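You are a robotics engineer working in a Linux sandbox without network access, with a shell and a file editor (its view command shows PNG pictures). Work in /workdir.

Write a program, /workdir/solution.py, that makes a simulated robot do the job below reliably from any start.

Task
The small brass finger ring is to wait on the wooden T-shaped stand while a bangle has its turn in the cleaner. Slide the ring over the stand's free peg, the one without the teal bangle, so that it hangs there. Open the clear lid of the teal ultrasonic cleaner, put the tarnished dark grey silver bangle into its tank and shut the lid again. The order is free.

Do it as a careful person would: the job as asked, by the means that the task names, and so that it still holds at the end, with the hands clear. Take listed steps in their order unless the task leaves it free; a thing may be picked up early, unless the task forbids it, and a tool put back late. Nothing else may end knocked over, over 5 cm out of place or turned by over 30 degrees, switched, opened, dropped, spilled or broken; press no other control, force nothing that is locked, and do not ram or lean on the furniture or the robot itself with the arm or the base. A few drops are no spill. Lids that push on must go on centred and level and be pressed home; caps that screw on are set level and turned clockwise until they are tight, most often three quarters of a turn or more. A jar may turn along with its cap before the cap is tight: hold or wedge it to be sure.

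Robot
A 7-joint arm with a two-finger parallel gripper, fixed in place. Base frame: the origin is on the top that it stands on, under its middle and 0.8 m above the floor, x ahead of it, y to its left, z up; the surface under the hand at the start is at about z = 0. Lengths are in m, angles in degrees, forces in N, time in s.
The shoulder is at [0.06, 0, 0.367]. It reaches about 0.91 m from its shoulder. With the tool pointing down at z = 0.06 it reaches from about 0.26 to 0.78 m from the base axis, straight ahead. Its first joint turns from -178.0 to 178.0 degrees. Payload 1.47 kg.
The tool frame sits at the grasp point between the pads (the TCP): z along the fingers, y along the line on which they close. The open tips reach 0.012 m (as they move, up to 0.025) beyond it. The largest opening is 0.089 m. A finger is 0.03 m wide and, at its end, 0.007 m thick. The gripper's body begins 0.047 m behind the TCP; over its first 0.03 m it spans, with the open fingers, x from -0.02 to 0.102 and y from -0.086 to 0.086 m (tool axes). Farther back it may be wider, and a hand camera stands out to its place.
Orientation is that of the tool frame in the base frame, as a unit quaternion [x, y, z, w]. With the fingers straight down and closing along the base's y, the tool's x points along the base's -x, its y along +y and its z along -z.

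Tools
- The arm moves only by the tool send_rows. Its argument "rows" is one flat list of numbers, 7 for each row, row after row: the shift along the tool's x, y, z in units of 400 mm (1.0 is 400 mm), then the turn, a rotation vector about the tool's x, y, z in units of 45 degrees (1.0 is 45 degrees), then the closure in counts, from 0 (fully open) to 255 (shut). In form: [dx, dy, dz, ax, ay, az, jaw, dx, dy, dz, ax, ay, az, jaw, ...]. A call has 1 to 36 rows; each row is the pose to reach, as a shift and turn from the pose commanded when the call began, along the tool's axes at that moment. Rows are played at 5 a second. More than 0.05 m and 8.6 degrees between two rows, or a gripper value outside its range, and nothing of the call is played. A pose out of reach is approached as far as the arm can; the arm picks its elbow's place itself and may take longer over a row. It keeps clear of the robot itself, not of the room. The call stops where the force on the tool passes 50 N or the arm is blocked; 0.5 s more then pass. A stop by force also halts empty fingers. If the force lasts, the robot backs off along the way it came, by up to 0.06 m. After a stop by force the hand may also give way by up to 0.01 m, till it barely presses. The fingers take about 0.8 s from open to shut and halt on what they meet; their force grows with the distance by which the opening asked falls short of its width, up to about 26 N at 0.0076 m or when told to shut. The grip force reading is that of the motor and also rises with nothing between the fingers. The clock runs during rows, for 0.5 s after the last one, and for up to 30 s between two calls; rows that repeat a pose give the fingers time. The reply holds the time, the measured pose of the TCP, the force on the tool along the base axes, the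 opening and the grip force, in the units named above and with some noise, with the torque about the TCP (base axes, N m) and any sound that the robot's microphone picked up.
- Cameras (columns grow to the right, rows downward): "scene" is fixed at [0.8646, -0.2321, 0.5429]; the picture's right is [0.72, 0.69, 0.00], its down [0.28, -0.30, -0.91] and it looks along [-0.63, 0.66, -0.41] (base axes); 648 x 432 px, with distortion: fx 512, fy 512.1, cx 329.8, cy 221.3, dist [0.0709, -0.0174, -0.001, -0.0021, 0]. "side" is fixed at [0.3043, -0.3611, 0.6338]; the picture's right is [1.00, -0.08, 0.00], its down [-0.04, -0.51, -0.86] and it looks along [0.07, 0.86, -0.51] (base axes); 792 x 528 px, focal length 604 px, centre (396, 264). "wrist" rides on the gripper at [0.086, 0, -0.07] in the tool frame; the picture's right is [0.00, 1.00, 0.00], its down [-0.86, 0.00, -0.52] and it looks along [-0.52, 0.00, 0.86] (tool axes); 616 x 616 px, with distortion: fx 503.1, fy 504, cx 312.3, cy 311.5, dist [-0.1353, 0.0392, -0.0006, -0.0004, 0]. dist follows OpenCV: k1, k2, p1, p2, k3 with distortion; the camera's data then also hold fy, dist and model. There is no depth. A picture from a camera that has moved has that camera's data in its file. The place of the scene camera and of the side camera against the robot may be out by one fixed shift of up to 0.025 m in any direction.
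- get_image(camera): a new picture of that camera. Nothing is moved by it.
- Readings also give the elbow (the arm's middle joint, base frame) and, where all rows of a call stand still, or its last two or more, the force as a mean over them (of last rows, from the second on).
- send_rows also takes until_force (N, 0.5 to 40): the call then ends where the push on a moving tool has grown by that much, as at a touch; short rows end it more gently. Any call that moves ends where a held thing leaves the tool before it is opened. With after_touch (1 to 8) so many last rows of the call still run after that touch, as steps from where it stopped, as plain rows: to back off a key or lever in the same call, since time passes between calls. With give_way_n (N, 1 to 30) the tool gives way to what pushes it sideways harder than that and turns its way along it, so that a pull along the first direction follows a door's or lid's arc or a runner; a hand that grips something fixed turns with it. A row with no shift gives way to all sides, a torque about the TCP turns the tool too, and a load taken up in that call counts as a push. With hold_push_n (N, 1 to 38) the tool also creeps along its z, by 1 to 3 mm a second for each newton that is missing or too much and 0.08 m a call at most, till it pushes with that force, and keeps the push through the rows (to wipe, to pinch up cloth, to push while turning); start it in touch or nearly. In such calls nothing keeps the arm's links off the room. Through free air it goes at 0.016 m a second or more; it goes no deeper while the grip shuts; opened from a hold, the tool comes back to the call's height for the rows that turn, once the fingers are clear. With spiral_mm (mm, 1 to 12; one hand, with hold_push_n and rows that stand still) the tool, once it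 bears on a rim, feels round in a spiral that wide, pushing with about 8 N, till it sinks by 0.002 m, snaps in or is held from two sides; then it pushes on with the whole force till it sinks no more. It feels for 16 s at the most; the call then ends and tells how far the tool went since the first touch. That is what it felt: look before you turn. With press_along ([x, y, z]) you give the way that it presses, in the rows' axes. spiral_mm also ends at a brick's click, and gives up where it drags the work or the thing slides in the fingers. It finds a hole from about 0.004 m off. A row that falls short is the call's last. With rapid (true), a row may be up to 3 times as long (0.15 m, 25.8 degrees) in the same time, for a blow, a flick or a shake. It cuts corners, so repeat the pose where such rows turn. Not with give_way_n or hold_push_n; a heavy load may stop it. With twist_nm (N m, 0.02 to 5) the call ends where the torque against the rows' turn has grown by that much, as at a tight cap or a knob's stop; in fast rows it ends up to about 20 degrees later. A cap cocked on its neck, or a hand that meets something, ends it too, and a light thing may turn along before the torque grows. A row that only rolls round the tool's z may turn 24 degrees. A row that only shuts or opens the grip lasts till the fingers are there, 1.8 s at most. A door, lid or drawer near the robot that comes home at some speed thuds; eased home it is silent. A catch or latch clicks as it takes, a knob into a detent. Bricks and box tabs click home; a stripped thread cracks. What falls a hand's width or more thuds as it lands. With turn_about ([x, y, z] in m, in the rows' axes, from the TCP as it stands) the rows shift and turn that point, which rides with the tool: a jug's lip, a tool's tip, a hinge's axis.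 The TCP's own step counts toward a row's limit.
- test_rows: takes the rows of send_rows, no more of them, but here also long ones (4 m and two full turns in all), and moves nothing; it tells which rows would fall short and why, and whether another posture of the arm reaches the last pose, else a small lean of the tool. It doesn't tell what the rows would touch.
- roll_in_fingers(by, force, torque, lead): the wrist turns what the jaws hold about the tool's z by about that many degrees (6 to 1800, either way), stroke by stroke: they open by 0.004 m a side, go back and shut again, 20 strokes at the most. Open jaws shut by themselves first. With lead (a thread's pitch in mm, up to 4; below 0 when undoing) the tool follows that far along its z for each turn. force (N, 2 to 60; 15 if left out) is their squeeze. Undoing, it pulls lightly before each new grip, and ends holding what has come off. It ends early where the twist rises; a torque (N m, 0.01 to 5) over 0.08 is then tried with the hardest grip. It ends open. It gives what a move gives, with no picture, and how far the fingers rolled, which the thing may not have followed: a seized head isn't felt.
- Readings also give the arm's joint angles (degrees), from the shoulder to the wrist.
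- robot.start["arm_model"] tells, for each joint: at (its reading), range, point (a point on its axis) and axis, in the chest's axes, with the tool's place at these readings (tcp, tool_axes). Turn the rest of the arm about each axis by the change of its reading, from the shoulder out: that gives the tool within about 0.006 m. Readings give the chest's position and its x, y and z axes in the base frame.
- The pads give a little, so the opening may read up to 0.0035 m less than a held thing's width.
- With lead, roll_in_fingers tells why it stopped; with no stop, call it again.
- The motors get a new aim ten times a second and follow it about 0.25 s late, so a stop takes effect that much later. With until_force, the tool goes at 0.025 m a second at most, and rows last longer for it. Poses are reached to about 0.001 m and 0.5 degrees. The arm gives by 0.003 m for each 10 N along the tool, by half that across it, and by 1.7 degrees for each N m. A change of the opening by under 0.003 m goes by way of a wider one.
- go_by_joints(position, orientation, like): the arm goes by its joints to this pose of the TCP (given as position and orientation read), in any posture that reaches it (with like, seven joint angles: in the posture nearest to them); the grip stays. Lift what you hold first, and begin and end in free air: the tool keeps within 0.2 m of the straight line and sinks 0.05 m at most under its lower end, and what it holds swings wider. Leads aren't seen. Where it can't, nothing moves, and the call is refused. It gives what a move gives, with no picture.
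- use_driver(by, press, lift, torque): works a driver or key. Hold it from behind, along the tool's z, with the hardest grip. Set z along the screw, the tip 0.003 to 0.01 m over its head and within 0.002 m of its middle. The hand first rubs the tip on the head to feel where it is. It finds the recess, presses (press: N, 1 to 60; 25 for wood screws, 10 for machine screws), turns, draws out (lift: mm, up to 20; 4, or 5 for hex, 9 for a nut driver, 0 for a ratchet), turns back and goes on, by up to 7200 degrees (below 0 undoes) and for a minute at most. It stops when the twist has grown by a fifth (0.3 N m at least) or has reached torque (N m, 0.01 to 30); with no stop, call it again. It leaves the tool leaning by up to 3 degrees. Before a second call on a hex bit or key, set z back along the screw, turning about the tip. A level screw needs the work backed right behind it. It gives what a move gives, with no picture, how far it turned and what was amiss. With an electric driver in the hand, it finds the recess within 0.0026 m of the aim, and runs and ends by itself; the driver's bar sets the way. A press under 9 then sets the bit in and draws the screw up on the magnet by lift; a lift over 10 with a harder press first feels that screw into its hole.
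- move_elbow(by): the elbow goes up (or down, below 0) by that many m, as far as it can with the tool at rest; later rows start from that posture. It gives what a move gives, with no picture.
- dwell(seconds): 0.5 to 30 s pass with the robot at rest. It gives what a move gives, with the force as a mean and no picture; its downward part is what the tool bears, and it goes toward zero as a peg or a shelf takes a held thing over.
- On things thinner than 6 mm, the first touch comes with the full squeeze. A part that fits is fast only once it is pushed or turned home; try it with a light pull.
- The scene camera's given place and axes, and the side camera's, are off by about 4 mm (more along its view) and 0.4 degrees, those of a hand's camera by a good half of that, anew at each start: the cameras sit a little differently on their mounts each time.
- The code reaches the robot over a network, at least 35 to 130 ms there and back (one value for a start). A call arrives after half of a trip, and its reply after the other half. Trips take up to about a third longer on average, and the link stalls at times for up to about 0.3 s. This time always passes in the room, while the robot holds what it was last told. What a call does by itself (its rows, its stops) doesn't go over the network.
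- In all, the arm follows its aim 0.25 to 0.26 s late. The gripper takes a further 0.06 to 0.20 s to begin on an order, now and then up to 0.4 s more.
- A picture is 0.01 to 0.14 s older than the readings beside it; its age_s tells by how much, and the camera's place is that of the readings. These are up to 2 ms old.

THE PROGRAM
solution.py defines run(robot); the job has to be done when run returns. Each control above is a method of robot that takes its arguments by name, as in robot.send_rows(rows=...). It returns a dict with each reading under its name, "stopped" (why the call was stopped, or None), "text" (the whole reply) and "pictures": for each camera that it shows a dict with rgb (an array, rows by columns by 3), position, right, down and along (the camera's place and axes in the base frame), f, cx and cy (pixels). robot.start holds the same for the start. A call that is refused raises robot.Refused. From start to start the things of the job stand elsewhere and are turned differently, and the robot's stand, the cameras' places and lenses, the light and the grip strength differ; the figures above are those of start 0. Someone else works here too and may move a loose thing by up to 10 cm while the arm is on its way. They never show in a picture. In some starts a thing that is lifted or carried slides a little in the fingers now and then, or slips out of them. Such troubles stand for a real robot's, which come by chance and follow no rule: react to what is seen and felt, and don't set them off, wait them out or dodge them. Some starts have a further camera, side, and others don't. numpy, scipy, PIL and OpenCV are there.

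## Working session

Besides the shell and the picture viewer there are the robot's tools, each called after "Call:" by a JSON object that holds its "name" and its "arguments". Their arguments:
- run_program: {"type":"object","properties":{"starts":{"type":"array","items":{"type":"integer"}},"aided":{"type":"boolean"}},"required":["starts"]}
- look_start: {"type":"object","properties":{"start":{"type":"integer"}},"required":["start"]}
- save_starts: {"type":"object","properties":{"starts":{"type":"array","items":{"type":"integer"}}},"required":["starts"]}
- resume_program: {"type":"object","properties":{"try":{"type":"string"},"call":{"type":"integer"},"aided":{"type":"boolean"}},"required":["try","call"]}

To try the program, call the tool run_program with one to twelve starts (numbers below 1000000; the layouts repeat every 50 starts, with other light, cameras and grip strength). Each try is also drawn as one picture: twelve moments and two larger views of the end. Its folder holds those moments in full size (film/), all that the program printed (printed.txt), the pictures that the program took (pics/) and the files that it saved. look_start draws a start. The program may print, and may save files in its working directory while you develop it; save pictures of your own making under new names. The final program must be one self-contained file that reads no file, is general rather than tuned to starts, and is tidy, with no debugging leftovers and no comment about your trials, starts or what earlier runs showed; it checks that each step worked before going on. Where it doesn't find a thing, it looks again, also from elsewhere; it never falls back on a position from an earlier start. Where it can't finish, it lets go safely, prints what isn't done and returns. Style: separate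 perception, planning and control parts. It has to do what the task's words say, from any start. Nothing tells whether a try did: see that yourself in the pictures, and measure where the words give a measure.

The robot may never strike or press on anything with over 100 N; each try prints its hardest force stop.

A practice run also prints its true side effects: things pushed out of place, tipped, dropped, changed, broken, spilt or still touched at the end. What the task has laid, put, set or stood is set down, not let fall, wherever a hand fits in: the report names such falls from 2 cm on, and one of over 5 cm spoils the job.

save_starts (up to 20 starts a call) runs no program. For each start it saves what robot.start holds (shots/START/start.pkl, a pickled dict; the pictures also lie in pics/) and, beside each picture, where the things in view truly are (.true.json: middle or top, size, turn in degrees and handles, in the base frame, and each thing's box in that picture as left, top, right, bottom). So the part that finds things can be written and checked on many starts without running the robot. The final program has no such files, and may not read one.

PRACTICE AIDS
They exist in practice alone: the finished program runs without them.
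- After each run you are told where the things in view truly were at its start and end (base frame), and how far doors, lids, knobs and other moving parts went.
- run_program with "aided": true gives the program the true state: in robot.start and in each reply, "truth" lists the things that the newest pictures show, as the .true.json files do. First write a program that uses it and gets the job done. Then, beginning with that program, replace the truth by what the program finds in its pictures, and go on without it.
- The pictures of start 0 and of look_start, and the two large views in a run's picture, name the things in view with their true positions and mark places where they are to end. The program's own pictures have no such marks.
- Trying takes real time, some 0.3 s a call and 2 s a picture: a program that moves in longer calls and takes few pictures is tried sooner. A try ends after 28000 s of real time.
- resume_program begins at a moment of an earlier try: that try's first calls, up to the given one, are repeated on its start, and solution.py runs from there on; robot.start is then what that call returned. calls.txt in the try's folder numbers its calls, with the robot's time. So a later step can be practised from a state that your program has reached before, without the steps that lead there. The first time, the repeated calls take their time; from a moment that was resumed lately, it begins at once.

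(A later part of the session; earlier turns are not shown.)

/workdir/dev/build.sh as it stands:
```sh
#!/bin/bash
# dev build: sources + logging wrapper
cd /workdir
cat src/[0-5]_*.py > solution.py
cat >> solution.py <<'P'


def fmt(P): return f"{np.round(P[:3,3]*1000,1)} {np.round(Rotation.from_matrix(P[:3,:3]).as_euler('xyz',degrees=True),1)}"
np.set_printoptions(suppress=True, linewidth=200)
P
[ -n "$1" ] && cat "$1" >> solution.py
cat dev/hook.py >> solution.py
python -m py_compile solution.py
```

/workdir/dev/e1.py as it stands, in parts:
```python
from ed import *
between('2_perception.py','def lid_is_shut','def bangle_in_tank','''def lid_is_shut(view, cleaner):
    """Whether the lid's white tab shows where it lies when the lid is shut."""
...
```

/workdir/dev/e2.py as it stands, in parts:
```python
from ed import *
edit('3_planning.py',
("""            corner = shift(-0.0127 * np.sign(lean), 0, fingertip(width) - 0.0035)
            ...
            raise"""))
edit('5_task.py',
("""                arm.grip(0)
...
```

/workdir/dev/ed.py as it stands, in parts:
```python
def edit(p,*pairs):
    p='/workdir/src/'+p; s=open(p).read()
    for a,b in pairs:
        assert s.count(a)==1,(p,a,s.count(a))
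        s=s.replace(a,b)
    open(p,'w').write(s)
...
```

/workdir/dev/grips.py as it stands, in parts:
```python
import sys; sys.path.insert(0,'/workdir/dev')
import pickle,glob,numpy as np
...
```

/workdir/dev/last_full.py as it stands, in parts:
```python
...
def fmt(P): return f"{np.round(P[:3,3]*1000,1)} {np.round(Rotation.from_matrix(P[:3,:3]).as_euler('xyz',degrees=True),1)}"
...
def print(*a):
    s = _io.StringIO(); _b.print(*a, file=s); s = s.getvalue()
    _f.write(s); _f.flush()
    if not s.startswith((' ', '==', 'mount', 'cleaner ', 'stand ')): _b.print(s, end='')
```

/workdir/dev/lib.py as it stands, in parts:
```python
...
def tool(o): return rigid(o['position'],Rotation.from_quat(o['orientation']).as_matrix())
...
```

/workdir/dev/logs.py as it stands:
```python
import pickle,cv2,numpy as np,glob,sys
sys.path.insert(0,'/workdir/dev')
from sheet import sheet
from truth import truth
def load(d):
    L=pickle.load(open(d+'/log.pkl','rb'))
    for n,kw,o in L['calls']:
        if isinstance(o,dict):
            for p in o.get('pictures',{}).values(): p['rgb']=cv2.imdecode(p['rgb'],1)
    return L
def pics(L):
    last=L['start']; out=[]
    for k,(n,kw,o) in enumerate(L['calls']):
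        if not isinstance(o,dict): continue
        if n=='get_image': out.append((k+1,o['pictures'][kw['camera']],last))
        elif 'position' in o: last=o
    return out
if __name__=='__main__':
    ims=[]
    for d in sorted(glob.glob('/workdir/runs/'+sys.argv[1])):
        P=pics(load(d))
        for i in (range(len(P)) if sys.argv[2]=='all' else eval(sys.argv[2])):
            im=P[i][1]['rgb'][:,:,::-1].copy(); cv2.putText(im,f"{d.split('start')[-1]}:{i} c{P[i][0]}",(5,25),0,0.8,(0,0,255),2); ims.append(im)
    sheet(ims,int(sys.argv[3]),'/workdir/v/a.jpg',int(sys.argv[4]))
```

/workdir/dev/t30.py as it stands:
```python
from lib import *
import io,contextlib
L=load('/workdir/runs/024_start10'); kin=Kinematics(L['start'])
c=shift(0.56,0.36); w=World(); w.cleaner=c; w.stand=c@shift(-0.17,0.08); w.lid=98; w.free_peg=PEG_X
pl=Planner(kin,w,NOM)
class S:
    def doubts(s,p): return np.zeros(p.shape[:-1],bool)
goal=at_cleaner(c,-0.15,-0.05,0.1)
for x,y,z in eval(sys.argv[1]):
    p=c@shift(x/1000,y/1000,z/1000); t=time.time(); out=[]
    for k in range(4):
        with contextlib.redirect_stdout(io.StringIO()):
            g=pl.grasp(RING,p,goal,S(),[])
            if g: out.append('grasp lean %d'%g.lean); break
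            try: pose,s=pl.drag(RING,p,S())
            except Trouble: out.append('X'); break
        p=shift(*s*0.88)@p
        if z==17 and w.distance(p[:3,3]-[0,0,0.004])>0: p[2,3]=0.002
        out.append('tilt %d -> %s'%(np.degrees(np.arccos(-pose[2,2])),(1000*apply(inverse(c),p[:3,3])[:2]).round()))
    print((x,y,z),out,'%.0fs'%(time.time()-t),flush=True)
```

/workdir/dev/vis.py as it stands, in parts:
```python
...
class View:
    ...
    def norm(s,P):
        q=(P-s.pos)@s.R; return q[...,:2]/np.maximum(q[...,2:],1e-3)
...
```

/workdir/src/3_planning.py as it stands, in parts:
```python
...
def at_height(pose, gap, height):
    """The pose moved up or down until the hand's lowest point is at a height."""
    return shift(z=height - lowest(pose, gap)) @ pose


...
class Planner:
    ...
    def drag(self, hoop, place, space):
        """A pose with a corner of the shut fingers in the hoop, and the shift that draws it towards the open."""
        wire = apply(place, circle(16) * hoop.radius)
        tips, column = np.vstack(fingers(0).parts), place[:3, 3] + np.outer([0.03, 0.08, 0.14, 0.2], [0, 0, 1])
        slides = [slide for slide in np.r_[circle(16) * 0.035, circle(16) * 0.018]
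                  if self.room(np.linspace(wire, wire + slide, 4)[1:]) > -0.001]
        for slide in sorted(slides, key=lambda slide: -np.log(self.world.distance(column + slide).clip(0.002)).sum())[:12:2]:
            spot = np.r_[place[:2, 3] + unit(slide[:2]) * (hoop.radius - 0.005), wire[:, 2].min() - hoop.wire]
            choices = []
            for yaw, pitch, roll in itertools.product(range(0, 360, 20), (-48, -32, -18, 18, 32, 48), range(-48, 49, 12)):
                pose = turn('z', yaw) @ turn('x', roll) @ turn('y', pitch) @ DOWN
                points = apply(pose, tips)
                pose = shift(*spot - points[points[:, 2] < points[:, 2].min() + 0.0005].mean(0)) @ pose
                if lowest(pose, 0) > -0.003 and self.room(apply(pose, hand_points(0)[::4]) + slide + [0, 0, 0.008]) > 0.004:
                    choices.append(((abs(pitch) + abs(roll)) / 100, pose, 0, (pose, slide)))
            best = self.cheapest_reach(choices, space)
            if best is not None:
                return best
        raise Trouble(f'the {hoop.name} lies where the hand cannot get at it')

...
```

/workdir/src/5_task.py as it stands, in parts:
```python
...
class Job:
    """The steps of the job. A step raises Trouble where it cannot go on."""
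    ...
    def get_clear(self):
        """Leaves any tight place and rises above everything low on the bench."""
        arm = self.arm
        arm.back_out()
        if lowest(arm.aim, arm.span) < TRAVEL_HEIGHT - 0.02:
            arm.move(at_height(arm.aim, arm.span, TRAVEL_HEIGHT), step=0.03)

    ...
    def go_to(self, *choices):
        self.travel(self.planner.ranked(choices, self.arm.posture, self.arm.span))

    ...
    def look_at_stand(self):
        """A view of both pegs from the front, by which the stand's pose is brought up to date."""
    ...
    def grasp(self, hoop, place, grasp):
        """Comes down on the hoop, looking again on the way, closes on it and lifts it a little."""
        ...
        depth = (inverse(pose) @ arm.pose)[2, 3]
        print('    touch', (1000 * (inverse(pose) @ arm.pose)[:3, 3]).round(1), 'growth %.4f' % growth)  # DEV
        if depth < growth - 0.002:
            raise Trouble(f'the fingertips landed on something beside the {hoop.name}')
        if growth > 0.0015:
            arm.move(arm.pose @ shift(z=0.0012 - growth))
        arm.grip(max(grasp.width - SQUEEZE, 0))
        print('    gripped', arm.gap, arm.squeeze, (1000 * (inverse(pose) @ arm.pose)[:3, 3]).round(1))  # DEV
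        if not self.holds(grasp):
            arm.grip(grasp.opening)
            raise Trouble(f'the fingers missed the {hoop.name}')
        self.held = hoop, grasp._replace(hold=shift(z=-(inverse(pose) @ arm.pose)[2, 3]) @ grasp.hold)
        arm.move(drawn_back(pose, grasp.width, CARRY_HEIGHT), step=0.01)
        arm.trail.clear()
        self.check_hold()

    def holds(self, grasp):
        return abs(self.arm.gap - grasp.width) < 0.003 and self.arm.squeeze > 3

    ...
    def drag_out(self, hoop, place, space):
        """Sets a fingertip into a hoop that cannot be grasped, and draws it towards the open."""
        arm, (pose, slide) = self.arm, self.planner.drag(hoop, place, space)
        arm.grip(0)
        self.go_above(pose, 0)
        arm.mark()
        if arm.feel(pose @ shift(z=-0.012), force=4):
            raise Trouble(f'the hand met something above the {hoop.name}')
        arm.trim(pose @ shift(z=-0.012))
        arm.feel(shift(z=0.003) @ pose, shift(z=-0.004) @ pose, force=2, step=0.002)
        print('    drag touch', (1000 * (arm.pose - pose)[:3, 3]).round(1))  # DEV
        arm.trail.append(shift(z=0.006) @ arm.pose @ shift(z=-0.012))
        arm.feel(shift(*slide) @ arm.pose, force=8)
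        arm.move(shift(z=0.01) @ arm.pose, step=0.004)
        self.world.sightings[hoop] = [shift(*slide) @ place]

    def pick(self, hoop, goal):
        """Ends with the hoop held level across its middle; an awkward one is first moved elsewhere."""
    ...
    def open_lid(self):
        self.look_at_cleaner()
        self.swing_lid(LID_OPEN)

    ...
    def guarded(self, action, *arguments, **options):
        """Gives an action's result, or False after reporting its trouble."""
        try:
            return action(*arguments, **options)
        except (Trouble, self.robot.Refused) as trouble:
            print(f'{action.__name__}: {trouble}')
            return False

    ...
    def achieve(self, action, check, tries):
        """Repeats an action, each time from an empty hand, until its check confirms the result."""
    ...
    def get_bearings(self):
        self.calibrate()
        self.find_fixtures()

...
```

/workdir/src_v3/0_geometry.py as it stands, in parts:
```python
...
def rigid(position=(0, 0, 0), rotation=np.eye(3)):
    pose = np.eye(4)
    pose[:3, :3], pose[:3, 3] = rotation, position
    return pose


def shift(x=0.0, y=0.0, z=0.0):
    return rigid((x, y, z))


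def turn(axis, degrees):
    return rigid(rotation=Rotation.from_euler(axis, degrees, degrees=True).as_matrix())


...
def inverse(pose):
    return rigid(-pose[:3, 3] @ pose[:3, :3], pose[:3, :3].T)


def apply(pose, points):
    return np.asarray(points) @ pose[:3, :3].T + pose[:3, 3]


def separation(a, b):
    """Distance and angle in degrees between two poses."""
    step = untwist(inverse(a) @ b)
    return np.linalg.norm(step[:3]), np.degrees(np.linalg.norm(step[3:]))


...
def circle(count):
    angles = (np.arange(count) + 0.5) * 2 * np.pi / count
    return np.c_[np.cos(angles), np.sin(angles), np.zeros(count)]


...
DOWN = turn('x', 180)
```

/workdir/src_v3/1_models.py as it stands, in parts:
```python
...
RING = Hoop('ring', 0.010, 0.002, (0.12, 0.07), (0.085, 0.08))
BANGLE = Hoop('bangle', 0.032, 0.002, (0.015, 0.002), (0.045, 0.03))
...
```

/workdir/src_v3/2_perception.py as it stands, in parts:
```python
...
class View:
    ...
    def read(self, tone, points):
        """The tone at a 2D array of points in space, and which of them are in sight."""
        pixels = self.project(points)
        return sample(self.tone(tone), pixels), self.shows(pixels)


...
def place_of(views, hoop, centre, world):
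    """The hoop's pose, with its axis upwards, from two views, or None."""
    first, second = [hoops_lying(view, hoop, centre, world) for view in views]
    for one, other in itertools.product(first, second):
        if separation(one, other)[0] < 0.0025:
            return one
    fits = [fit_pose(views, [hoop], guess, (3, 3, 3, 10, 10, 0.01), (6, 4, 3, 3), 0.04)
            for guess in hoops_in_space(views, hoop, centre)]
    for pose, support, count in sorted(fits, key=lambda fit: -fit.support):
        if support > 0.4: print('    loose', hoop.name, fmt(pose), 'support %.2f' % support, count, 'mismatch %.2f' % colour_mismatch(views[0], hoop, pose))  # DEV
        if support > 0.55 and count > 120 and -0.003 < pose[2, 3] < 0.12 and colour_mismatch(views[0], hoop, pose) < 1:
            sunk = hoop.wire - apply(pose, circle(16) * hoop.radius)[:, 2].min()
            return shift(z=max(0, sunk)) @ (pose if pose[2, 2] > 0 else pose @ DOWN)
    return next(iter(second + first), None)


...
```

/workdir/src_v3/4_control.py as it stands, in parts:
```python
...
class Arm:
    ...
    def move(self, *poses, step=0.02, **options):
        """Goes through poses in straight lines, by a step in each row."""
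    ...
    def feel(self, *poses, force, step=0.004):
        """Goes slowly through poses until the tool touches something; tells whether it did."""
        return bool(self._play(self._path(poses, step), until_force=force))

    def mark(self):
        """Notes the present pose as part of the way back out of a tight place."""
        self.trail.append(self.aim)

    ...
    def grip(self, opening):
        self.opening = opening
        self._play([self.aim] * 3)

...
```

```bash
cd /workdir && cat > /tmp/e.py <<'E'
import sys; sys.path.insert(0,'/workdir/dev')
from ed import *
edit('3_planning.py',('''            for yaw, pitch, roll in itertools.product(range(0, 360, 20), (-48, -32, -18, 18, 32, 48), range(-48, 49, 12)):
''','''            for yaw, pitch, roll in itertools.product(range(0, 360, 30), leans, leans):
'''),("        slides = [slide for","        leans = (-48, -36, -22, -10, -3, 3, 10, 22, 36, 48)\n        slides = [slide for"),
("(abs(pitch) + abs(roll)) / 100","(abs(abs(pitch) - 22) + abs(roll)) / 100"))
edit('5_task.py',("arm.feel(shift(*slide) @ arm.pose, force=8)","arm.feel(shift(z=-0.001) @ arm.pose, shift(*slide[:2], -0.001) @ arm.pose, force=10)"))
E
python /tmp/e.py
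cd dev; timeout 560 python t30.py "[(-100,-22,2),(-100,10,2),(-58,-20,37),(-40,-34,37)]" > /tmp/a.txt & cd /workdir/dev; timeout 560 python t30.py "[(-68,-76,2),(-50,20,37),(-45,-22,37),(-58,0,37)]" > /tmp/b.txt; wait; cat /tmp/a.txt /tmp/b.txt
python - <<'E'
import pickle,glob,re
seen={}
for d in sorted(glob.glob('/workdir/runs/*/log.pkl')):
    s=int(re.search(r'start(\d+)',d)[1])
    if s in (0,3,8,9,11,12,13,14,16,19,21,24) and s not in seen: seen[s]=pickle.load(open(d,'rb'))['start']['position']
print(seen)
E
```

```text
(-100, -22, 2) ['tilt 4 -> [-130.  -28.]', 'grasp lean 0'] 10s
(-100, 10, 2) ['tilt 51 -> [-126.   -7.]', 'grasp lean -30'] 10s
(-58, -20, 37) ['tilt 24 -> [-28. -14.]', 'tilt 22 -> [ 2. -8.]', 'grasp lean 0'] 14s
(-40, -34, 37) ['tilt 10 -> [-23.  -8.]', 'tilt 22 -> [-7. -5.]', 'grasp lean 0'] 16s
(-68, -76, 2) ['tilt 4 -> [-94. -93.]', 'grasp lean 0'] 9s
(-50, 20, 37) ['tilt 22 -> [-33.  -6.]', 'tilt 22 -> [-17.  -9.]', 'grasp lean 0'] 15s
(-45, -22, 37) ['tilt 10 -> [-19.  -5.]', 'tilt 22 -> [-4. -8.]', 'grasp lean 0'] 18s
(-58, 0, 37) ['tilt 4 -> [-28.  -6.]', 'tilt 22 -> [-12.  -9.]', 'grasp lean 0'] 16sTraceback (most recent call last):
  File "<stdin>", line 5, in <module>
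TypeError: list indices must be integers or slices, not str
```

```bash
cd /workdir && python - <<'E'
import pickle,glob,re
seen={}
for d in sorted(glob.glob('/workdir/runs/01[3-9]*/log.pkl')):
    s=int(re.search(r'start(\d+)',d)[1])
    if s in (0,3,8,9,11,12,13,14,16,19,21,24) and s not in seen: seen[s]=pickle.load(open(d,'rb'))['start']['position']
print(seen)
open('dev/startpos.txt','w').write(repr(seen))
E
cat > dev/x_nook.py <<'E'


_POS = eval(open('/workdir/dev/startpos.txt').read())
_SCN = eval(open('/workdir/dev/scn.txt').read())
def run(robot):
    n = min(_POS, key=lambda k: np.linalg.norm(np.subtract(_POS[k], robot.start['position'])))
    name, x, y, z, yaw, pitch = _SCN[n]
    hoop = RING if name == 'ring' else BANGLE
    job = Job(robot); job.get_bearings(); job.open_lid(); job.look_at_stand()
    c = job.world.cleaner
    goal = c @ shift(x / 1000, y / 1000, z / 1000) @ turn('z', yaw) @ turn('y', pitch) @ DOWN
    job.pick(hoop, goal)
    pose = goal @ inverse(job.held[1].hold)
    job.go_to((at_height(pose, hoop.width, 0.15), 0))
    job.arm.mark()
    job.arm.feel(pose, force=3)
    job.arm.grip(hoop.width + 0.004); job.held = None
    job.world.sightings[hoop] = [shift(*goal[:2, 3])]
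    print('left it at', fmt(inverse(c) @ job.arm.pose))
    print('result', job.achieve(job.hang_ring, job.ring_hangs, 3) if hoop is RING else job.achieve(job.load_bangle, job.bangle_is_loaded, 3))
E
echo "{3:('ring',-50,-12,37,0,0), 8:('ring',-108,-24,30,180,0)}" > dev/scn.txt; dev/build.sh dev/x_nook.py
```

```text
{3: [0.2036, 0.3942, 0.3652], 8: [0.0987, 0.3964, 0.4079], 11: [0.1381, 0.4305, 0.4565], 12: [0.3938, -0.0105, 0.3912], 21: [0.364, 0.2859, 0.4376], 9: [0.3863, -0.0665, 0.3924], 13: [0.4077, 0.2793, 0.4376], 14: [0.1786, 0.3378, 0.3847], 16: [0.1918, 0.4237, 0.4162], 19: [0.2099, 0.4019, 0.4326], 24: [0.39, 0.2489, 0.4397]}
```

Call:
{"name": "run_program", "arguments": {"starts": [3,8]}}

```text
start 3: the program ran to its end; ended at 113 s after 58 calls; force stops 0; side effects: none; picture: runs/025_start3/film.png
truly, at the start (base frame, m): grimy brass ring middle [0.575, 0.049, 0.002], turned 104.0 degrees; right peg of the stand top [0.397, 0.43, 0.215], turned 0.0 degrees; cleaner's lid middle [0.51, 0.358, 0.095], turned to -0.0 degrees (shut 0.0, open 100.0); grimy silver bangle middle [0.502, -0.023, 0.002], turned -99.0 degrees; cleaner's tank top [0.51, 0.36, 0.035], turned 0.0 degrees; enamelled bangle middle [0.293, 0.444, 0.191], turned 0.0 degrees; display stand middle [0.343, 0.44, 0.114], turned 0.0 degrees; amber resin bead middle [0.194, 0.436, 0.012], turned 0.0 degrees; whole cowrie shell middle [0.209, 0.403, 0.005], turned -89.0 degrees; ground-open cowrie shell middle [0.202, 0.383, 0.006], turned -30.0 degrees; ground-open cowrie shell middle [0.191, 0.404, 0.005], turned -96.0 degrees; pliers handle middle [0.166, 0.447, 0.01], turned to -0.0 degrees (shut 0.0, open 26.0); spiral bead middle [0.161, 0.394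, 0.006], turned -3.0 degrees; spiral bead earring middle [0.149, 0.392, 0.006], turned 0.0 degrees; head pin middle [0.181, 0.391, 0.001], turned 0.0 degrees; small wooden bead middle [0.194, 0.354, 0.003], turned -8.0 degrees
truly, at the end (base frame, m): grimy brass ring middle [0.576, 0.048, 0.002], turned 107.0 degrees; right peg of the stand top [0.397, 0.43, 0.215], turned 0.0 degrees; cleaner's lid middle [0.51, 0.433, 0.161], turned to 97.7 degrees (shut 0.0, open 100.0); grimy silver bangle middle [0.502, -0.023, 0.002], turned -99.0 degrees; resin bezel pendant middle [0.66, 0.163, 0.002], turned 0.0 degrees; resin bezel pendant middle [0.705, 0.163, 0.002], turned 0.0 degrees; cleaner's start key middle [0.55, 0.28, 0.035], slid to -0.0 (shut 0.0, open 0.002); cleaner's time key middle [0.47, 0.28, 0.035], slid to -0.0 (shut 0.0, open 0.002); rouge bar middle [0.83, 0.17, 0.01], turned 20.0 degrees; ultrasonic cleaner middle [0.51, 0.341, 0.046], turned 0.0 degrees; findings dish middle [0.29, 0.16, 0.014], turned 0.0 degrees; UV lamp's drawer middle [0.725, 0.355, 0.018], slid to 0.0 (shut 0.0, open 0.085); UV lamp's start key middle [0.765, 0.35, 0.073], slid to -0.0 (shut 0.0, open 0.002); UV lamp middle [0.725, 0.38, 0.036], turned 0.0 degrees; dull copper bangle middle [0.94, 0.18, 0.002], turned 0.0 degrees; polisher's switch middle [0.863, 0.316, 0.024], turned to -10.0 degrees (shut -10.0, open 10.0)
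truly, parts that move: cleaner's lid turns from 0 (shut) to 100 (open) degrees: -0 at the start, -0 to 97.7 on the way, 97.7 at the end; pliers handle turns from 0 (shut) to 26 (open) degrees: -0 at the start, -0 to -0 on the way, -0 at the end; cleaner's time key slides from 0 (shut) to 2 (open) mm: -0 at the start, -0 to -0 on the way, -0 at the end; cleaner's start key slides from 0 (shut) to 2 (open) mm: -0 at the start, -0 to -0 on the way, -0 at the end; earring hook turns from -100 (shut) to 100 (open) degrees: -0 at the start, -0 to -0 on the way, -0 at the end; UV lamp's start key slides from 0 (shut) to 2 (open) mm: -0 at the start, -0 to -0 on the way, -0 at the end; UV lamp's drawer slides from 0 (shut) to 85 (open) mm: 0 at the start, 0 to 0 on the way, 0 at the end; polisher's switch turns from -10 (shut) to 10 (open) degrees: -10 at the start, -10 to -10 on the way, -10 at the end
eback (most recent call last):
  File "solution.py", line 1677, in run
    try: _run(p)
         ~~~~^^^
  File "solution.py", line 1647, in run
    job.pick(hoop, goal)
    ~~~~~~~~^^^^^^^^^^^^
  File "solution.py", line 1428, in pick
    self.grasp(hoop, place, grasp)
    ~~~~~~~~~~^^^^^^^^^^^^^^^^^^^^
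  File "solution.py", line 1352, in grasp
    arm.move(drawn_back(pose, grasp.width, CARRY_HEIGHT), step=0.01)
    ~~~~~~~~^^^^^^^^^^^^^^^^^^^^^^^^^^^^^^^^^^^^^^^^^^^^^^^^^^^^^^^^
  File "solution.py", line 1135, in move
    raise Trouble(stopped or 'the arm fell short of its aim')
<run_path>.Trouble: stopped in row 3: the held thing left the tool; the commanded pose is now the measured one

start 8: the program ran to its end; ended at 118 s after 61 calls; force stops 0; side effects: grimy ring is still touched; picture: runs/025_start8/film.png
truly, at the start (base frame, m): grimy brass ring middle [0.439, 0.167, 0.002], turned 11.0 degrees; right peg of the stand top [0.397, 0.43, 0.215], turned 0.0 degrees; cleaner's lid middle [0.51, 0.358, 0.095], turned to -0.0 degrees (shut 0.0, open 100.0); grimy silver bangle middle [0.589, 0.096, 0.002], turned 92.0 degrees; cleaner's tank top [0.51, 0.36, 0.035], turned 0.0 degrees; enamelled bangle middle [0.293, 0.444, 0.191], turned 0.0 degrees; abalone shell middle [0.104, 0.457, 0.008], turned 0.0 degrees; engraved barrel bead middle [0.114, 0.356, 0.006], turned -65.0 degrees; spiral bead earring middle [0.149, 0.392, 0.006], turned 0.0 degrees; wire hoop middle [0.072, 0.412, 0.004], turned 62.0 degrees; brooch needle middle [0.12, 0.383, 0.002], turned to -0.0 degrees (shut 0.0, open 120.0); wire hoop middle [0.073, 0.413, 0.003], turned 80.0 degrees; brooch needle middle [0.13, 0.408, 0.002], turned to -0.0 degrees (shut 0.0, open 120.0); spiral bead middle [0.161, 0.394, 0.006], turned -3.0 degrees; wire hoop middle [0.072, 0.411, 0.002], turned 65.0 degrees; pliers handle middle [0.166, 0.447, 0.01], turned to -0.0 degrees (shut 0.0, open 26.0)
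truly, at the end (base frame, m): grimy brass ring middle [0.438, 0.167, 0.142], turned 11.0 degrees; right peg of the stand top [0.397, 0.43, 0.215], turned 0.0 degrees; cleaner's lid middle [0.51, 0.432, 0.161], turned to 96.8 degrees (shut 0.0, open 100.0); grimy silver bangle middle [0.589, 0.096, 0.002], turned 92.0 degrees; cleaner's tank top [0.51, 0.36, 0.035], turned 0.0 degrees; cleaner's time key middle [0.47, 0.28, 0.035], slid to -0.0 (shut 0.0, open 0.002); ear wire middle [0.361, 0.125, 0.001], turned 64.0 degrees; cleaner's start key middle [0.55, 0.28, 0.035], slid to -0.0 (shut 0.0, open 0.002); findings dish middle [0.29, 0.16, 0.014], turned 0.0 degrees; ultrasonic cleaner middle [0.51, 0.341, 0.046], turned 0.0 degrees; small glass bead middle [0.236, 0.166, 0.002], turned 168.0 degrees; resin bezel pendant middle [0.66, 0.163, 0.002], turned 0.0 degrees; wire hoop middle [0.204, 0.228, 0.002], turned -160.0 degrees; beaded ball middle [0.204, 0.26, 0.011], turned 32.0 degrees; display stand middle [0.343, 0.44, 0.114], turned 0.0 degrees; enamelled bangle middle [0.293, 0.444, 0.191], turned 0.0 degrees
truly, parts that move: cleaner's lid turns from 0 (shut) to 100 (open) degrees: -0 at the start, -0 to 96.8 on the way, 96.8 at the end; brooch needle turns from 0 (shut) to 120 (open) degrees: -0 at the start, -0 to -0 on the way, -0 at the end; brooch needle turns from 0 (shut) to 120 (open) degrees: -0 at the start, -0 to -0 on the way, -0 at the end; pliers handle turns from 0 (shut) to 26 (open) degrees: -0 at the start, -0 to -0 on the way, -0 at the end; cleaner's time key slides from 0 (shut) to 2 (open) mm: -0 at the start, -0 to -0 on the way, -0 at the end; cleaner's start key slides from 0 (shut) to 2 (open) mm: -0 at the start, -0 to -0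 on the way, -0 at the end; earring hook turns from -100 (shut) to 100 (open) degrees: -0 at the start, -0 to -0 on the way, -0 at the end; UV lamp's start key slides from 0 (shut) to 2 (open) mm: -0 at the start, -0 to -0 on the way, -0 at the end
Traceback (most recent call last):
  File "solution.py", line 1677, in run
    try: _run(p)
         ~~~~^^^
  File "solution.py", line 1649, in run
    job.go_to((at_height(pose, hoop.width, 0.15), 0))
    ~~~~~~~~~^^^^^^^^^^^^^^^^^^^^^^^^^^^^^^^^^^^^^^^^
  File "solution.py", line 1222, in go_to
    self.travel(self.planner.ranked(choices, self.arm.posture, self.arm.span))
    ~~~~~~~~~~~^^^^^^^^^^^^^^^^^^^^^^^^^^^^^^^^^^^^^^^^^^^^^^^^^^^^^^^^^^^^^^^
  File "solution.py", line 1219, in travel
    raise Trouble('there is no clear way to where the hand has to go')
<run_path>.Trouble: there is no clear way to where the hand has to go
```

```bash
cd /workdir && tail -32 runs/025_start3/dev.txt | head -18 | cut -c1-200; python - <<'E'
import sys; sys.path.insert(0,'/workdir/dev')
from lib import *
L=load('/workdir/runs/025_start3')
for k,(n,kw,o) in list(enumerate(L['calls']))[-9:]:
    if n!='get_image': print(k+1,n,{a:b for a,b in kw.items() if a!='rows'},fmt(tool(o)),o['wrist_force'],o['torque'],o['finger_gap'],o['grip_force'],(o['stopped'] or '')[:40])
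E
grep -h -B1 -A0 "gripped 0.02" runs/02[2-5]*/dev.txt | grep -v "^--" | paste - - | cut -c1-150
```

```text
    teal 0.97 0.00
    travel [578.7  16.2 196.8] [179.9 -31.1  95.4] [ -12.   25.    3.  109.   34.   60. -126.] legs 2
    ring [0.5745 0.0501 0.002 ] strength 1.51 support 0.99 96 [0.126 0.066] mismatch 0.08
    travel [583.4 -33.3 181.1] [179.8   3.9 -84.5] [ -5.  22.  -0. 114.   5.  45.  76.] legs 4
    ring [0.5745 0.0501 0.002 ] strength 1.54 support 0.98 96 [0.126 0.066] mismatch 0.08
    ring [0.5759 0.0477 0.002 ] strength 1.52 support 0.79 96 [0.12  0.058] mismatch 0.15
    loose ring [574.8  50.1  -2.7] [-2.1 -0.4  0. ] support 0.83 192 mismatch 0.07
    reach (30, 0, 0.0325, 0.024, True) cost 0.09
    travel [573.7  56.1 165.6] [178.    0.7  30. ] [  7.  22.  -0. 117.  -3.  41. -21.] legs 2
    ring [0.5756 0.0492 0.0024] strength 1.99 support 0.73 96 [0.146 0.075] mismatch 0.31
    ring [0.5759 0.0492 0.0024] strength 2.05 support 0.62 96 [0.152 0.077] mismatch 0.38
      trim [-0.4 -0.1  0. ] 0.22
    touch [ 0.1 -0.1 -0.1] growth 0.0004
    gripped 0.022 5.5 [ 0.7 -0.6 -2.1]
   [stop] 58 send_rows stopped in row 3: the held thing left the tool; the commanded pose is now the measured one
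eback (most recent call last):
  File "solution.py", line 1677, in run
    try: _run(p)
50 send_rows {'until_force': 5} [574.2  52.5  75.1] [178.18   0.73  30.12] [0.5, 0.4, 0.4] [0.02, 0.05, 0.01] 0.0325 0.0 
51 dwell {'seconds': 0.5} [574.2  52.5  75.3] [178.18   0.73  30.12] [0.7, 0.2, 0.2] [0.01, 0.03, 0.0] 0.0325 0.1 
53 send_rows {'until_force': 5} [575.2  50.2  35.5] [178.18   0.73  30.12] [-0.8, 0.0, 0.4] [0.0, 0.02, 0.02] 0.0325 0.1 
54 dwell {'seconds': 0.5} [575.3  50.3  35.4] [178.18   0.73  30.12] [-0.6, -0.5, 0.4] [-0.01, -0.02, 0.02] 0.0325 0.1 
56 send_rows {'until_force': 3} [575.8  50.2  25.5] [178.18   0.73  30.12] [-1.0, 0.4, 1.1] [0.02, 0.01, 0.02] 0.0325 0.0 stopped in row 7: the force on the tool 
57 send_rows {} [576.   51.   27.5] [178.15   0.62  30.12] [-2.3, 0.6, 3.6] [-0.01, 0.01, 0.02] 0.022 5.5 
58 send_rows {} [576.1  49.8  35.1] [178.15   0.62  30.12] [0.4, -0.1, -0.3] [-0.02, 0.0, 0.0] 0.0197 0.0 stopped in row 3: the held thing left th
    touch [ 0.3 -0.9  0.2] growth 0.0004	    gripped 0.0238 12.5 [ 0.1 -0.4 -0.2]
    touch [ 0.7 -1.2  0. ] growth 0.0004	    gripped 0.0239 11.8 [ 1.2 -0.5 -0.3]
    touch [0.4 0.4 0.4] growth 0.0004	    gripped 0.0237 9.2 [ 1.  -0.1  1. ]
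    touch [-0.1 -0.4  0.1] growth 0.0004	    gripped 0.0237 13.0 [ 0.  -0.2 -0.3]
    touch [-0.   0.   0.1] growth 0.0004	    gripped 0.0241 9.8 [-0.1 -0.2 -0.3]
    touch [0.6 1.2 0.2] growth 0.0004	    gripped 0.0232 10.7 [1.4 0.6 0. ]
    touch [-0.4 -0.2  0.3] growth 0.0004	    gripped 0.0237 9.7 [ 0.2 -0.8 -0.4]
    touch [ 0.3 -0.2  0.1] growth 0.0004	    gripped 0.0237 10.4 [ 0.2 -0.3 -0.3]
    touch [ 0.4 -0.1  0.1] growth 0.0004	    gripped 0.0242 10.0 [ 0.3 -0.3 -0.3]
    touch [-0.   0.2  0.3] growth 0.0004	    gripped 0.0236 9.7 [ 0.1  0.3 -0.2]
    touch [-0.2  0.4  0.1] growth 0.0004	    gripped 0.0238 11.2 [ 0.1  0.3 -0.4]
    touch [ 0.5 -0.5  0.1] growth 0.0004	    gripped 0.0239 10.5 [-0.2 -0.4 -0.1]
    touch [-0.5 -1.   0.2] growth 0.0004	    gripped 0.0235 11.6 [ 0.  -0.6 -0.4]
    touch [-0.2 -1.2  0. ] growth 0.0004	    gripped 0.0238 10.3 [-0.9 -0.3 -0.2]
    touch [0.6 0.1 0.2] growth 0.0004	    gripped 0.0238 15.7 [ 0.6 -0.  -0.2]
    touch [-0.1 -0.6  0.3] growth 0.0004	    gripped 0.0236 8.1 [-0.  -0.9 -0.1]
    touch [ 0.1 -0.1  0.1] growth 0.0004	    gripped 0.0237 11.0 [ 0.1  0.  -0.3]
    touch [-0.3  1.  -0.1] growth 0.0004	    gripped 0.0241 10.9 [-0.3  0.7 -0.4]
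    touch [ 0.8 -0.8  0. ] growth 0.0004	    gripped 0.0236 11.7 [ 0.8 -0.7 -0.4]
    touch [-0.8  0.6  0.3] growth 0.0004	    gripped 0.0237 11.7 [-0.2  1.1 -0.3]
    touch [ 0.4 -0.7  0.3] growth 0.0004	    gripped 0.0236 10.1 [-0.5 -0.3 -0.2]
    touch [ 0.1 -0.1 -0.1] growth 0.0004	    gripped 0.022 5.5 [ 0.7 -0.6 -2.1]
    touch [-0.2  0.1  0.1] growth 0.0004	    gripped 0.0239 10.3 [-0.1  0.  -0.4]
```

```bash
cd /workdir && grep -h "gripped" runs/0{17,19,22,23,24}*/dev.txt | awk '{print $2,$3}' | sort -n | tr '\n' ';'
```

```text
0.004 21.3;0.0042 21.1;0.0232 10.7;0.0234 10.3;0.0234 13.8;0.0234 13.8;0.0234 8.9;0.0235 10.1;0.0235 10.2;0.0235 10.8;0.0235 11.6;0.0235 13.0;0.0235 9.0;0.0235 9.2;0.0236 10.1;0.0236 10.9;0.0236 11.6;0.0236 11.7;0.0236 13.2;0.0236 8.1;0.0236 9.7;0.0237 10.4;0.0237 10.6;0.0237 10.9;0.0237 11.0;0.0237 11.7;0.0237 13.0;0.0237 9.2;0.0237 9.7;0.0238 10.1;0.0238 10.3;0.0238 10.8;0.0238 11.2;0.0238 11.7;0.0238 12.5;0.0238 13.2;0.0238 15.7;0.0239 10.3;0.0239 10.5;0.0239 10.8;0.0239 11.0;0.0239 11.8;0.0239 15.5;0.0239 15.7;0.0239 9.8;0.0239 9.8;0.024 10.5;0.024 11.1;0.024 12.8;0.024 13.5;0.0241 10.9;0.0241 11.5;0.0241 14.1;0.0241 9.8;0.0242 10.0;0.0243 12.2;0.0244 12.8;0.0667 6.3;0.0667 7.9;0.0671 7.4;0.0672 10.3;0.0672 11.1;0.0673 13.0;0.0673 6.4;0.0674 8.8;0.0675 11.0;0.0675 12.9;0.0675 13.6;0.0675 8.8;0.0675 9.6;0.0676 10.7;0.0676 11.0;0.0676 15.7;0.0676 9.5;0.0677 10.5;0.0677 11.4;0.0677 12.6;0.0677 15.3;0.0677 9.5;0.0677 9.7;0.0678 10.1;0.0678 8.7;0.0678 9.4;0.0678 9.6;0.068 10.5;0.0681 10.0;0.0681 10.2;0.0681 10.9;0.0681 12.4;0.0681 13.0;0.0681 9.3;0.0682 8.4;
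```

```bash
cd /workdir && cat > /tmp/e.py <<'E'
import sys; sys.path.insert(0,'/workdir/dev')
from ed import *
edit('2_perception.py',("separation(one, other)[0] < 0.0025","separation(one, other)[0] < 0.0035"),
('''            sunk = hoop.wire - apply(pose, circle(16) * hoop.radius)[:, 2].min()
''','''            if np.ptp(apply(pose, circle(16) * hoop.radius)[:, 2]) < 0.0035:
                pose = shift(*pose[:3, 3])
            sunk = hoop.wire - apply(pose, circle(16) * hoop.radius)[:, 2].min()
'''))
edit('5_task.py',('''        if not self.holds(grasp):
            arm.grip(grasp.opening)
''','''        if not self.holds(grasp, slack=0.0017):
            arm.grip(grasp.opening)
'''),('''    def holds(self, grasp):
        return abs(self.arm.gap - grasp.width) < 0.003 and''','''    def holds(self, grasp, slack=0.003):
        return abs(self.arm.gap - grasp.width) < slack and'''))
E
python /tmp/e.py
python - <<'E'
s=open('/workdir/dev/x_nook.py').read()
s=s.replace("    job.go_to((at_height(pose, hoop.width, 0.15), 0))\n","    job.get_clear(); top = at_height(pose, hoop.width, 0.14); job.arm.move(shift(*(top - job.arm.aim)[:3, 3] * [1, 0, 1]) @ rigid(job.arm.aim[:3, 3], top[:3, :3]), top)\n")
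s=s.replace("    job.pick(hoop, goal)\n","    while not job.held: job.guarded(job.pick, hoop, goal); job.guarded(job.check_hold)\n")
open('/workdir/dev/x_nook.py','w').write(s)
E
echo "{3:('ring',-48,-10,37,0,0), 8:('ring',-110,-26,20,225,0)}" > dev/scn.txt; dev/build.sh dev/x_nook.py
```

```text
(no output)
```

Call:
{"name": "run_program", "arguments": {"starts": [3,8]}}

```text
start 3: the program ran to its end; ended at 497 s after 234 calls; force stops 0; side effects: none; picture: runs/026_start3/film.png
truly, at the start (base frame, m): grimy brass ring middle [0.575, 0.049, 0.002], turned 104.0 degrees; right peg of the stand top [0.397, 0.43, 0.215], turned 0.0 degrees; cleaner's lid middle [0.51, 0.358, 0.095], turned to -0.0 degrees (shut 0.0, open 100.0); grimy silver bangle middle [0.502, -0.023, 0.002], turned -99.0 degrees; cleaner's tank top [0.51, 0.36, 0.035], turned 0.0 degrees; enamelled bangle middle [0.293, 0.444, 0.191], turned 0.0 degrees; display stand middle [0.343, 0.44, 0.114], turned 0.0 degrees; amber resin bead middle [0.194, 0.436, 0.012], turned 0.0 degrees; whole cowrie shell middle [0.209, 0.403, 0.005], turned -89.0 degrees; ground-open cowrie shell middle [0.202, 0.383, 0.006], turned -30.0 degrees; ground-open cowrie shell middle [0.191, 0.404, 0.005], turned -96.0 degrees; pliers handle middle [0.166, 0.447, 0.01], turned to -0.0 degrees (shut 0.0, open 26.0); spiral bead middle [0.161, 0.394, 0.006], turned -3.0 degrees; spiral bead earring middle [0.149, 0.392, 0.006], turned 0.0 degrees; head pin middle [0.181, 0.391, 0.001], turned 0.0 degrees; small wooden bead middle [0.194, 0.354, 0.003], turned -8.0 degrees
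truly, at the end (base frame, m): grimy brass ring middle [0.499, 0.352, 0.038], turned 71.0 degrees; right peg of the stand top [0.397, 0.43, 0.215], turned 0.0 degrees; cleaner's lid middle [0.51, 0.435, 0.16], turned to 100.0 degrees (shut 0.0, open 100.0); grimy silver bangle middle [0.502, -0.023, 0.002], turned -99.0 degrees; enamelled bangle middle [0.293, 0.444, 0.191], turned 0.0 degrees; display stand middle [0.343, 0.44, 0.114], turned 0.0 degrees; cleaner's time key middle [0.47, 0.28, 0.035], slid to -0.0 (shut 0.0, open 0.002); small glass bead middle [0.266, 0.332, 0.002], turned -21.0 degrees; small glass bead middle [0.256, 0.353, 0.002], turned -83.0 degrees; ear wire middle [0.245, 0.304, 0.001], turned -127.0 degrees; jump ring middle [0.245, 0.33, 0.0], turned 137.0 degrees; ultrasonic cleaner middle [0.51, 0.341, 0.046], turned 0.0 degrees; small wooden bead middle [0.245, 0.392, 0.002], turned -152.0 degrees; beaded ball middle [0.204, 0.26, 0.011], turned 32.0 degrees; ear wire middle [0.209, 0.326, 0.001], turned 0.0 degrees; earring hook middle [0.206, 0.307, 0.002], turned to -0.0 degrees (shut -100.0, open 100.0)
truly, parts that move: cleaner's lid turns from 0 (shut) to 100 (open) degrees: -0 at the start, -0 to 100 on the way, 100 at the end; pliers handle turns from 0 (shut) to 26 (open) degrees: -0 at the start, -0 to -0 on the way, -0 at the end; cleaner's time key slides from 0 (shut) to 2 (open) mm: -0 at the start, -0 to -0 on the way, -0 at the end; cleaner's start key slides from 0 (shut) to 2 (open) mm: -0 at the start, -0 to -0 on the way, -0 at the end; earring hook turns from -100 (shut) to 100 (open) degrees: -0 at the start, -0 to -0 on the way, -0 at the end; UV lamp's start key slides from 0 (shut) to 2 (open) mm: -0 at the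 start, -0 to -0 on the way, -0 at the end; UV lamp's drawer slides from 0 (shut) to 85 (open) mm: 0 at the start, 0 to 0 on the way, 0 at the end; polisher's switch turns from -10 (shut) to 10 (open) degrees: -10 at the start, -10 to -10 on the way, -10 at the end
left it at [-46.7  -7.6  65.8] [179.9  -0.2   0.1]
hang_ring: the ring cannot be taken level
hang_ring: the ring is no longer where it was seen
hang_ring: the ring is no longer where it was seen
result False

start 8: the program ran to its end; ended at 315 s after 158 calls; force stops 1, the hardest at 50 N; side effects: none; picture: runs/026_start8/film.png
truly, at the start (base frame, m): grimy brass ring middle [0.439, 0.167, 0.002], turned 11.0 degrees; right peg of the stand top [0.397, 0.43, 0.215], turned 0.0 degrees; cleaner's lid middle [0.51, 0.358, 0.095], turned to -0.0 degrees (shut 0.0, open 100.0); grimy silver bangle middle [0.589, 0.096, 0.002], turned 92.0 degrees; cleaner's tank top [0.51, 0.36, 0.035], turned 0.0 degrees; enamelled bangle middle [0.293, 0.444, 0.191], turned 0.0 degrees; abalone shell middle [0.104, 0.457, 0.008], turned 0.0 degrees; engraved barrel bead middle [0.114, 0.356, 0.006], turned -65.0 degrees; spiral bead earring middle [0.149, 0.392, 0.006], turned 0.0 degrees; wire hoop middle [0.072, 0.412, 0.004], turned 62.0 degrees; brooch needle middle [0.12, 0.383, 0.002], turned to -0.0 degrees (shut 0.0, open 120.0); wire hoop middle [0.073, 0.413, 0.003], turned 80.0 degrees; brooch needle middle [0.13, 0.408, 0.002], turned to -0.0 degrees (shut 0.0, open 120.0); spiral bead middle [0.161, 0.394, 0.006], turned -3.0 degrees; wire hoop middle [0.072, 0.411, 0.002], turned 65.0 degrees; pliers handle middle [0.166, 0.447, 0.01], turned to -0.0 degrees (shut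 0.0, open 26.0)
truly, at the end (base frame, m): grimy brass ring middle [0.398, 0.43, 0.208], turned -5.0 degrees; right peg of the stand top [0.398, 0.43, 0.215], turned 0.0 degrees; cleaner's lid middle [0.51, 0.433, 0.161], turned to 97.7 degrees (shut 0.0, open 100.0); grimy silver bangle middle [0.589, 0.096, 0.002], turned 92.0 degrees; cleaner's tank top [0.51, 0.36, 0.035], turned 0.0 degrees; enamelled bangle middle [0.293, 0.444, 0.191], turned 0.0 degrees; display stand middle [0.343, 0.44, 0.114], turned 0.0 degrees; cleaner's time key middle [0.47, 0.28, 0.035], slid to -0.0 (shut 0.0, open 0.002); small glass bead middle [0.266, 0.332, 0.002], turned -21.0 degrees; small glass bead middle [0.256, 0.353, 0.002], turned -83.0 degrees; jump ring middle [0.245, 0.33, 0.0], turned 137.0 degrees; ultrasonic cleaner middle [0.51, 0.341, 0.046], turned 0.0 degrees; small wooden bead middle [0.245, 0.392, 0.002], turned -152.0 degrees; beaded ball middle [0.204, 0.26, 0.011], turned 32.0 degrees; ear wire middle [0.209, 0.326, 0.001], turned 0.0 degrees; earring hook middle [0.206, 0.307, 0.002], turned to -0.0 degrees (shut -100.0, open 100.0)
truly, parts that move: cleaner's lid turns from 0 (shut) to 100 (open) degrees: -0 at the start, -0 to 97.7 on the way, 97.7 at the end; brooch needle turns from 0 (shut) to 120 (open) degrees: -0 at the start, -0 to -0 on the way, -0 at the end; brooch needle turns from 0 (shut) to 120 (open) degrees: -0 at the start, -0 to -0 on the way, -0 at the end; pliers handle turns from 0 (shut) to 26 (open) degrees: -0 at the start, -0 to -0 on the way, -0 at the end; cleaner's time key slides from 0 (shut) to 2 (open) mm: -0 at the start, -0 to -0 on the way, -0 at the end; cleaner's start key slides from 0 (shut) to 2 (open)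 mm: -0 at the start, -0 to -0 on the way, -0 at the end; earring hook turns from -100 (shut) to 100 (open) degrees: -0 at the start, -0 to -0 on the way, -0 at the end; UV lamp's start key slides from 0 (shut) to 2 (open) mm: -0 at the start, -0 to -0 on the way, -0 at the end
left it at [-110.8  -25.    76.9] [-179.8    0.3 -135.1]
result True
```

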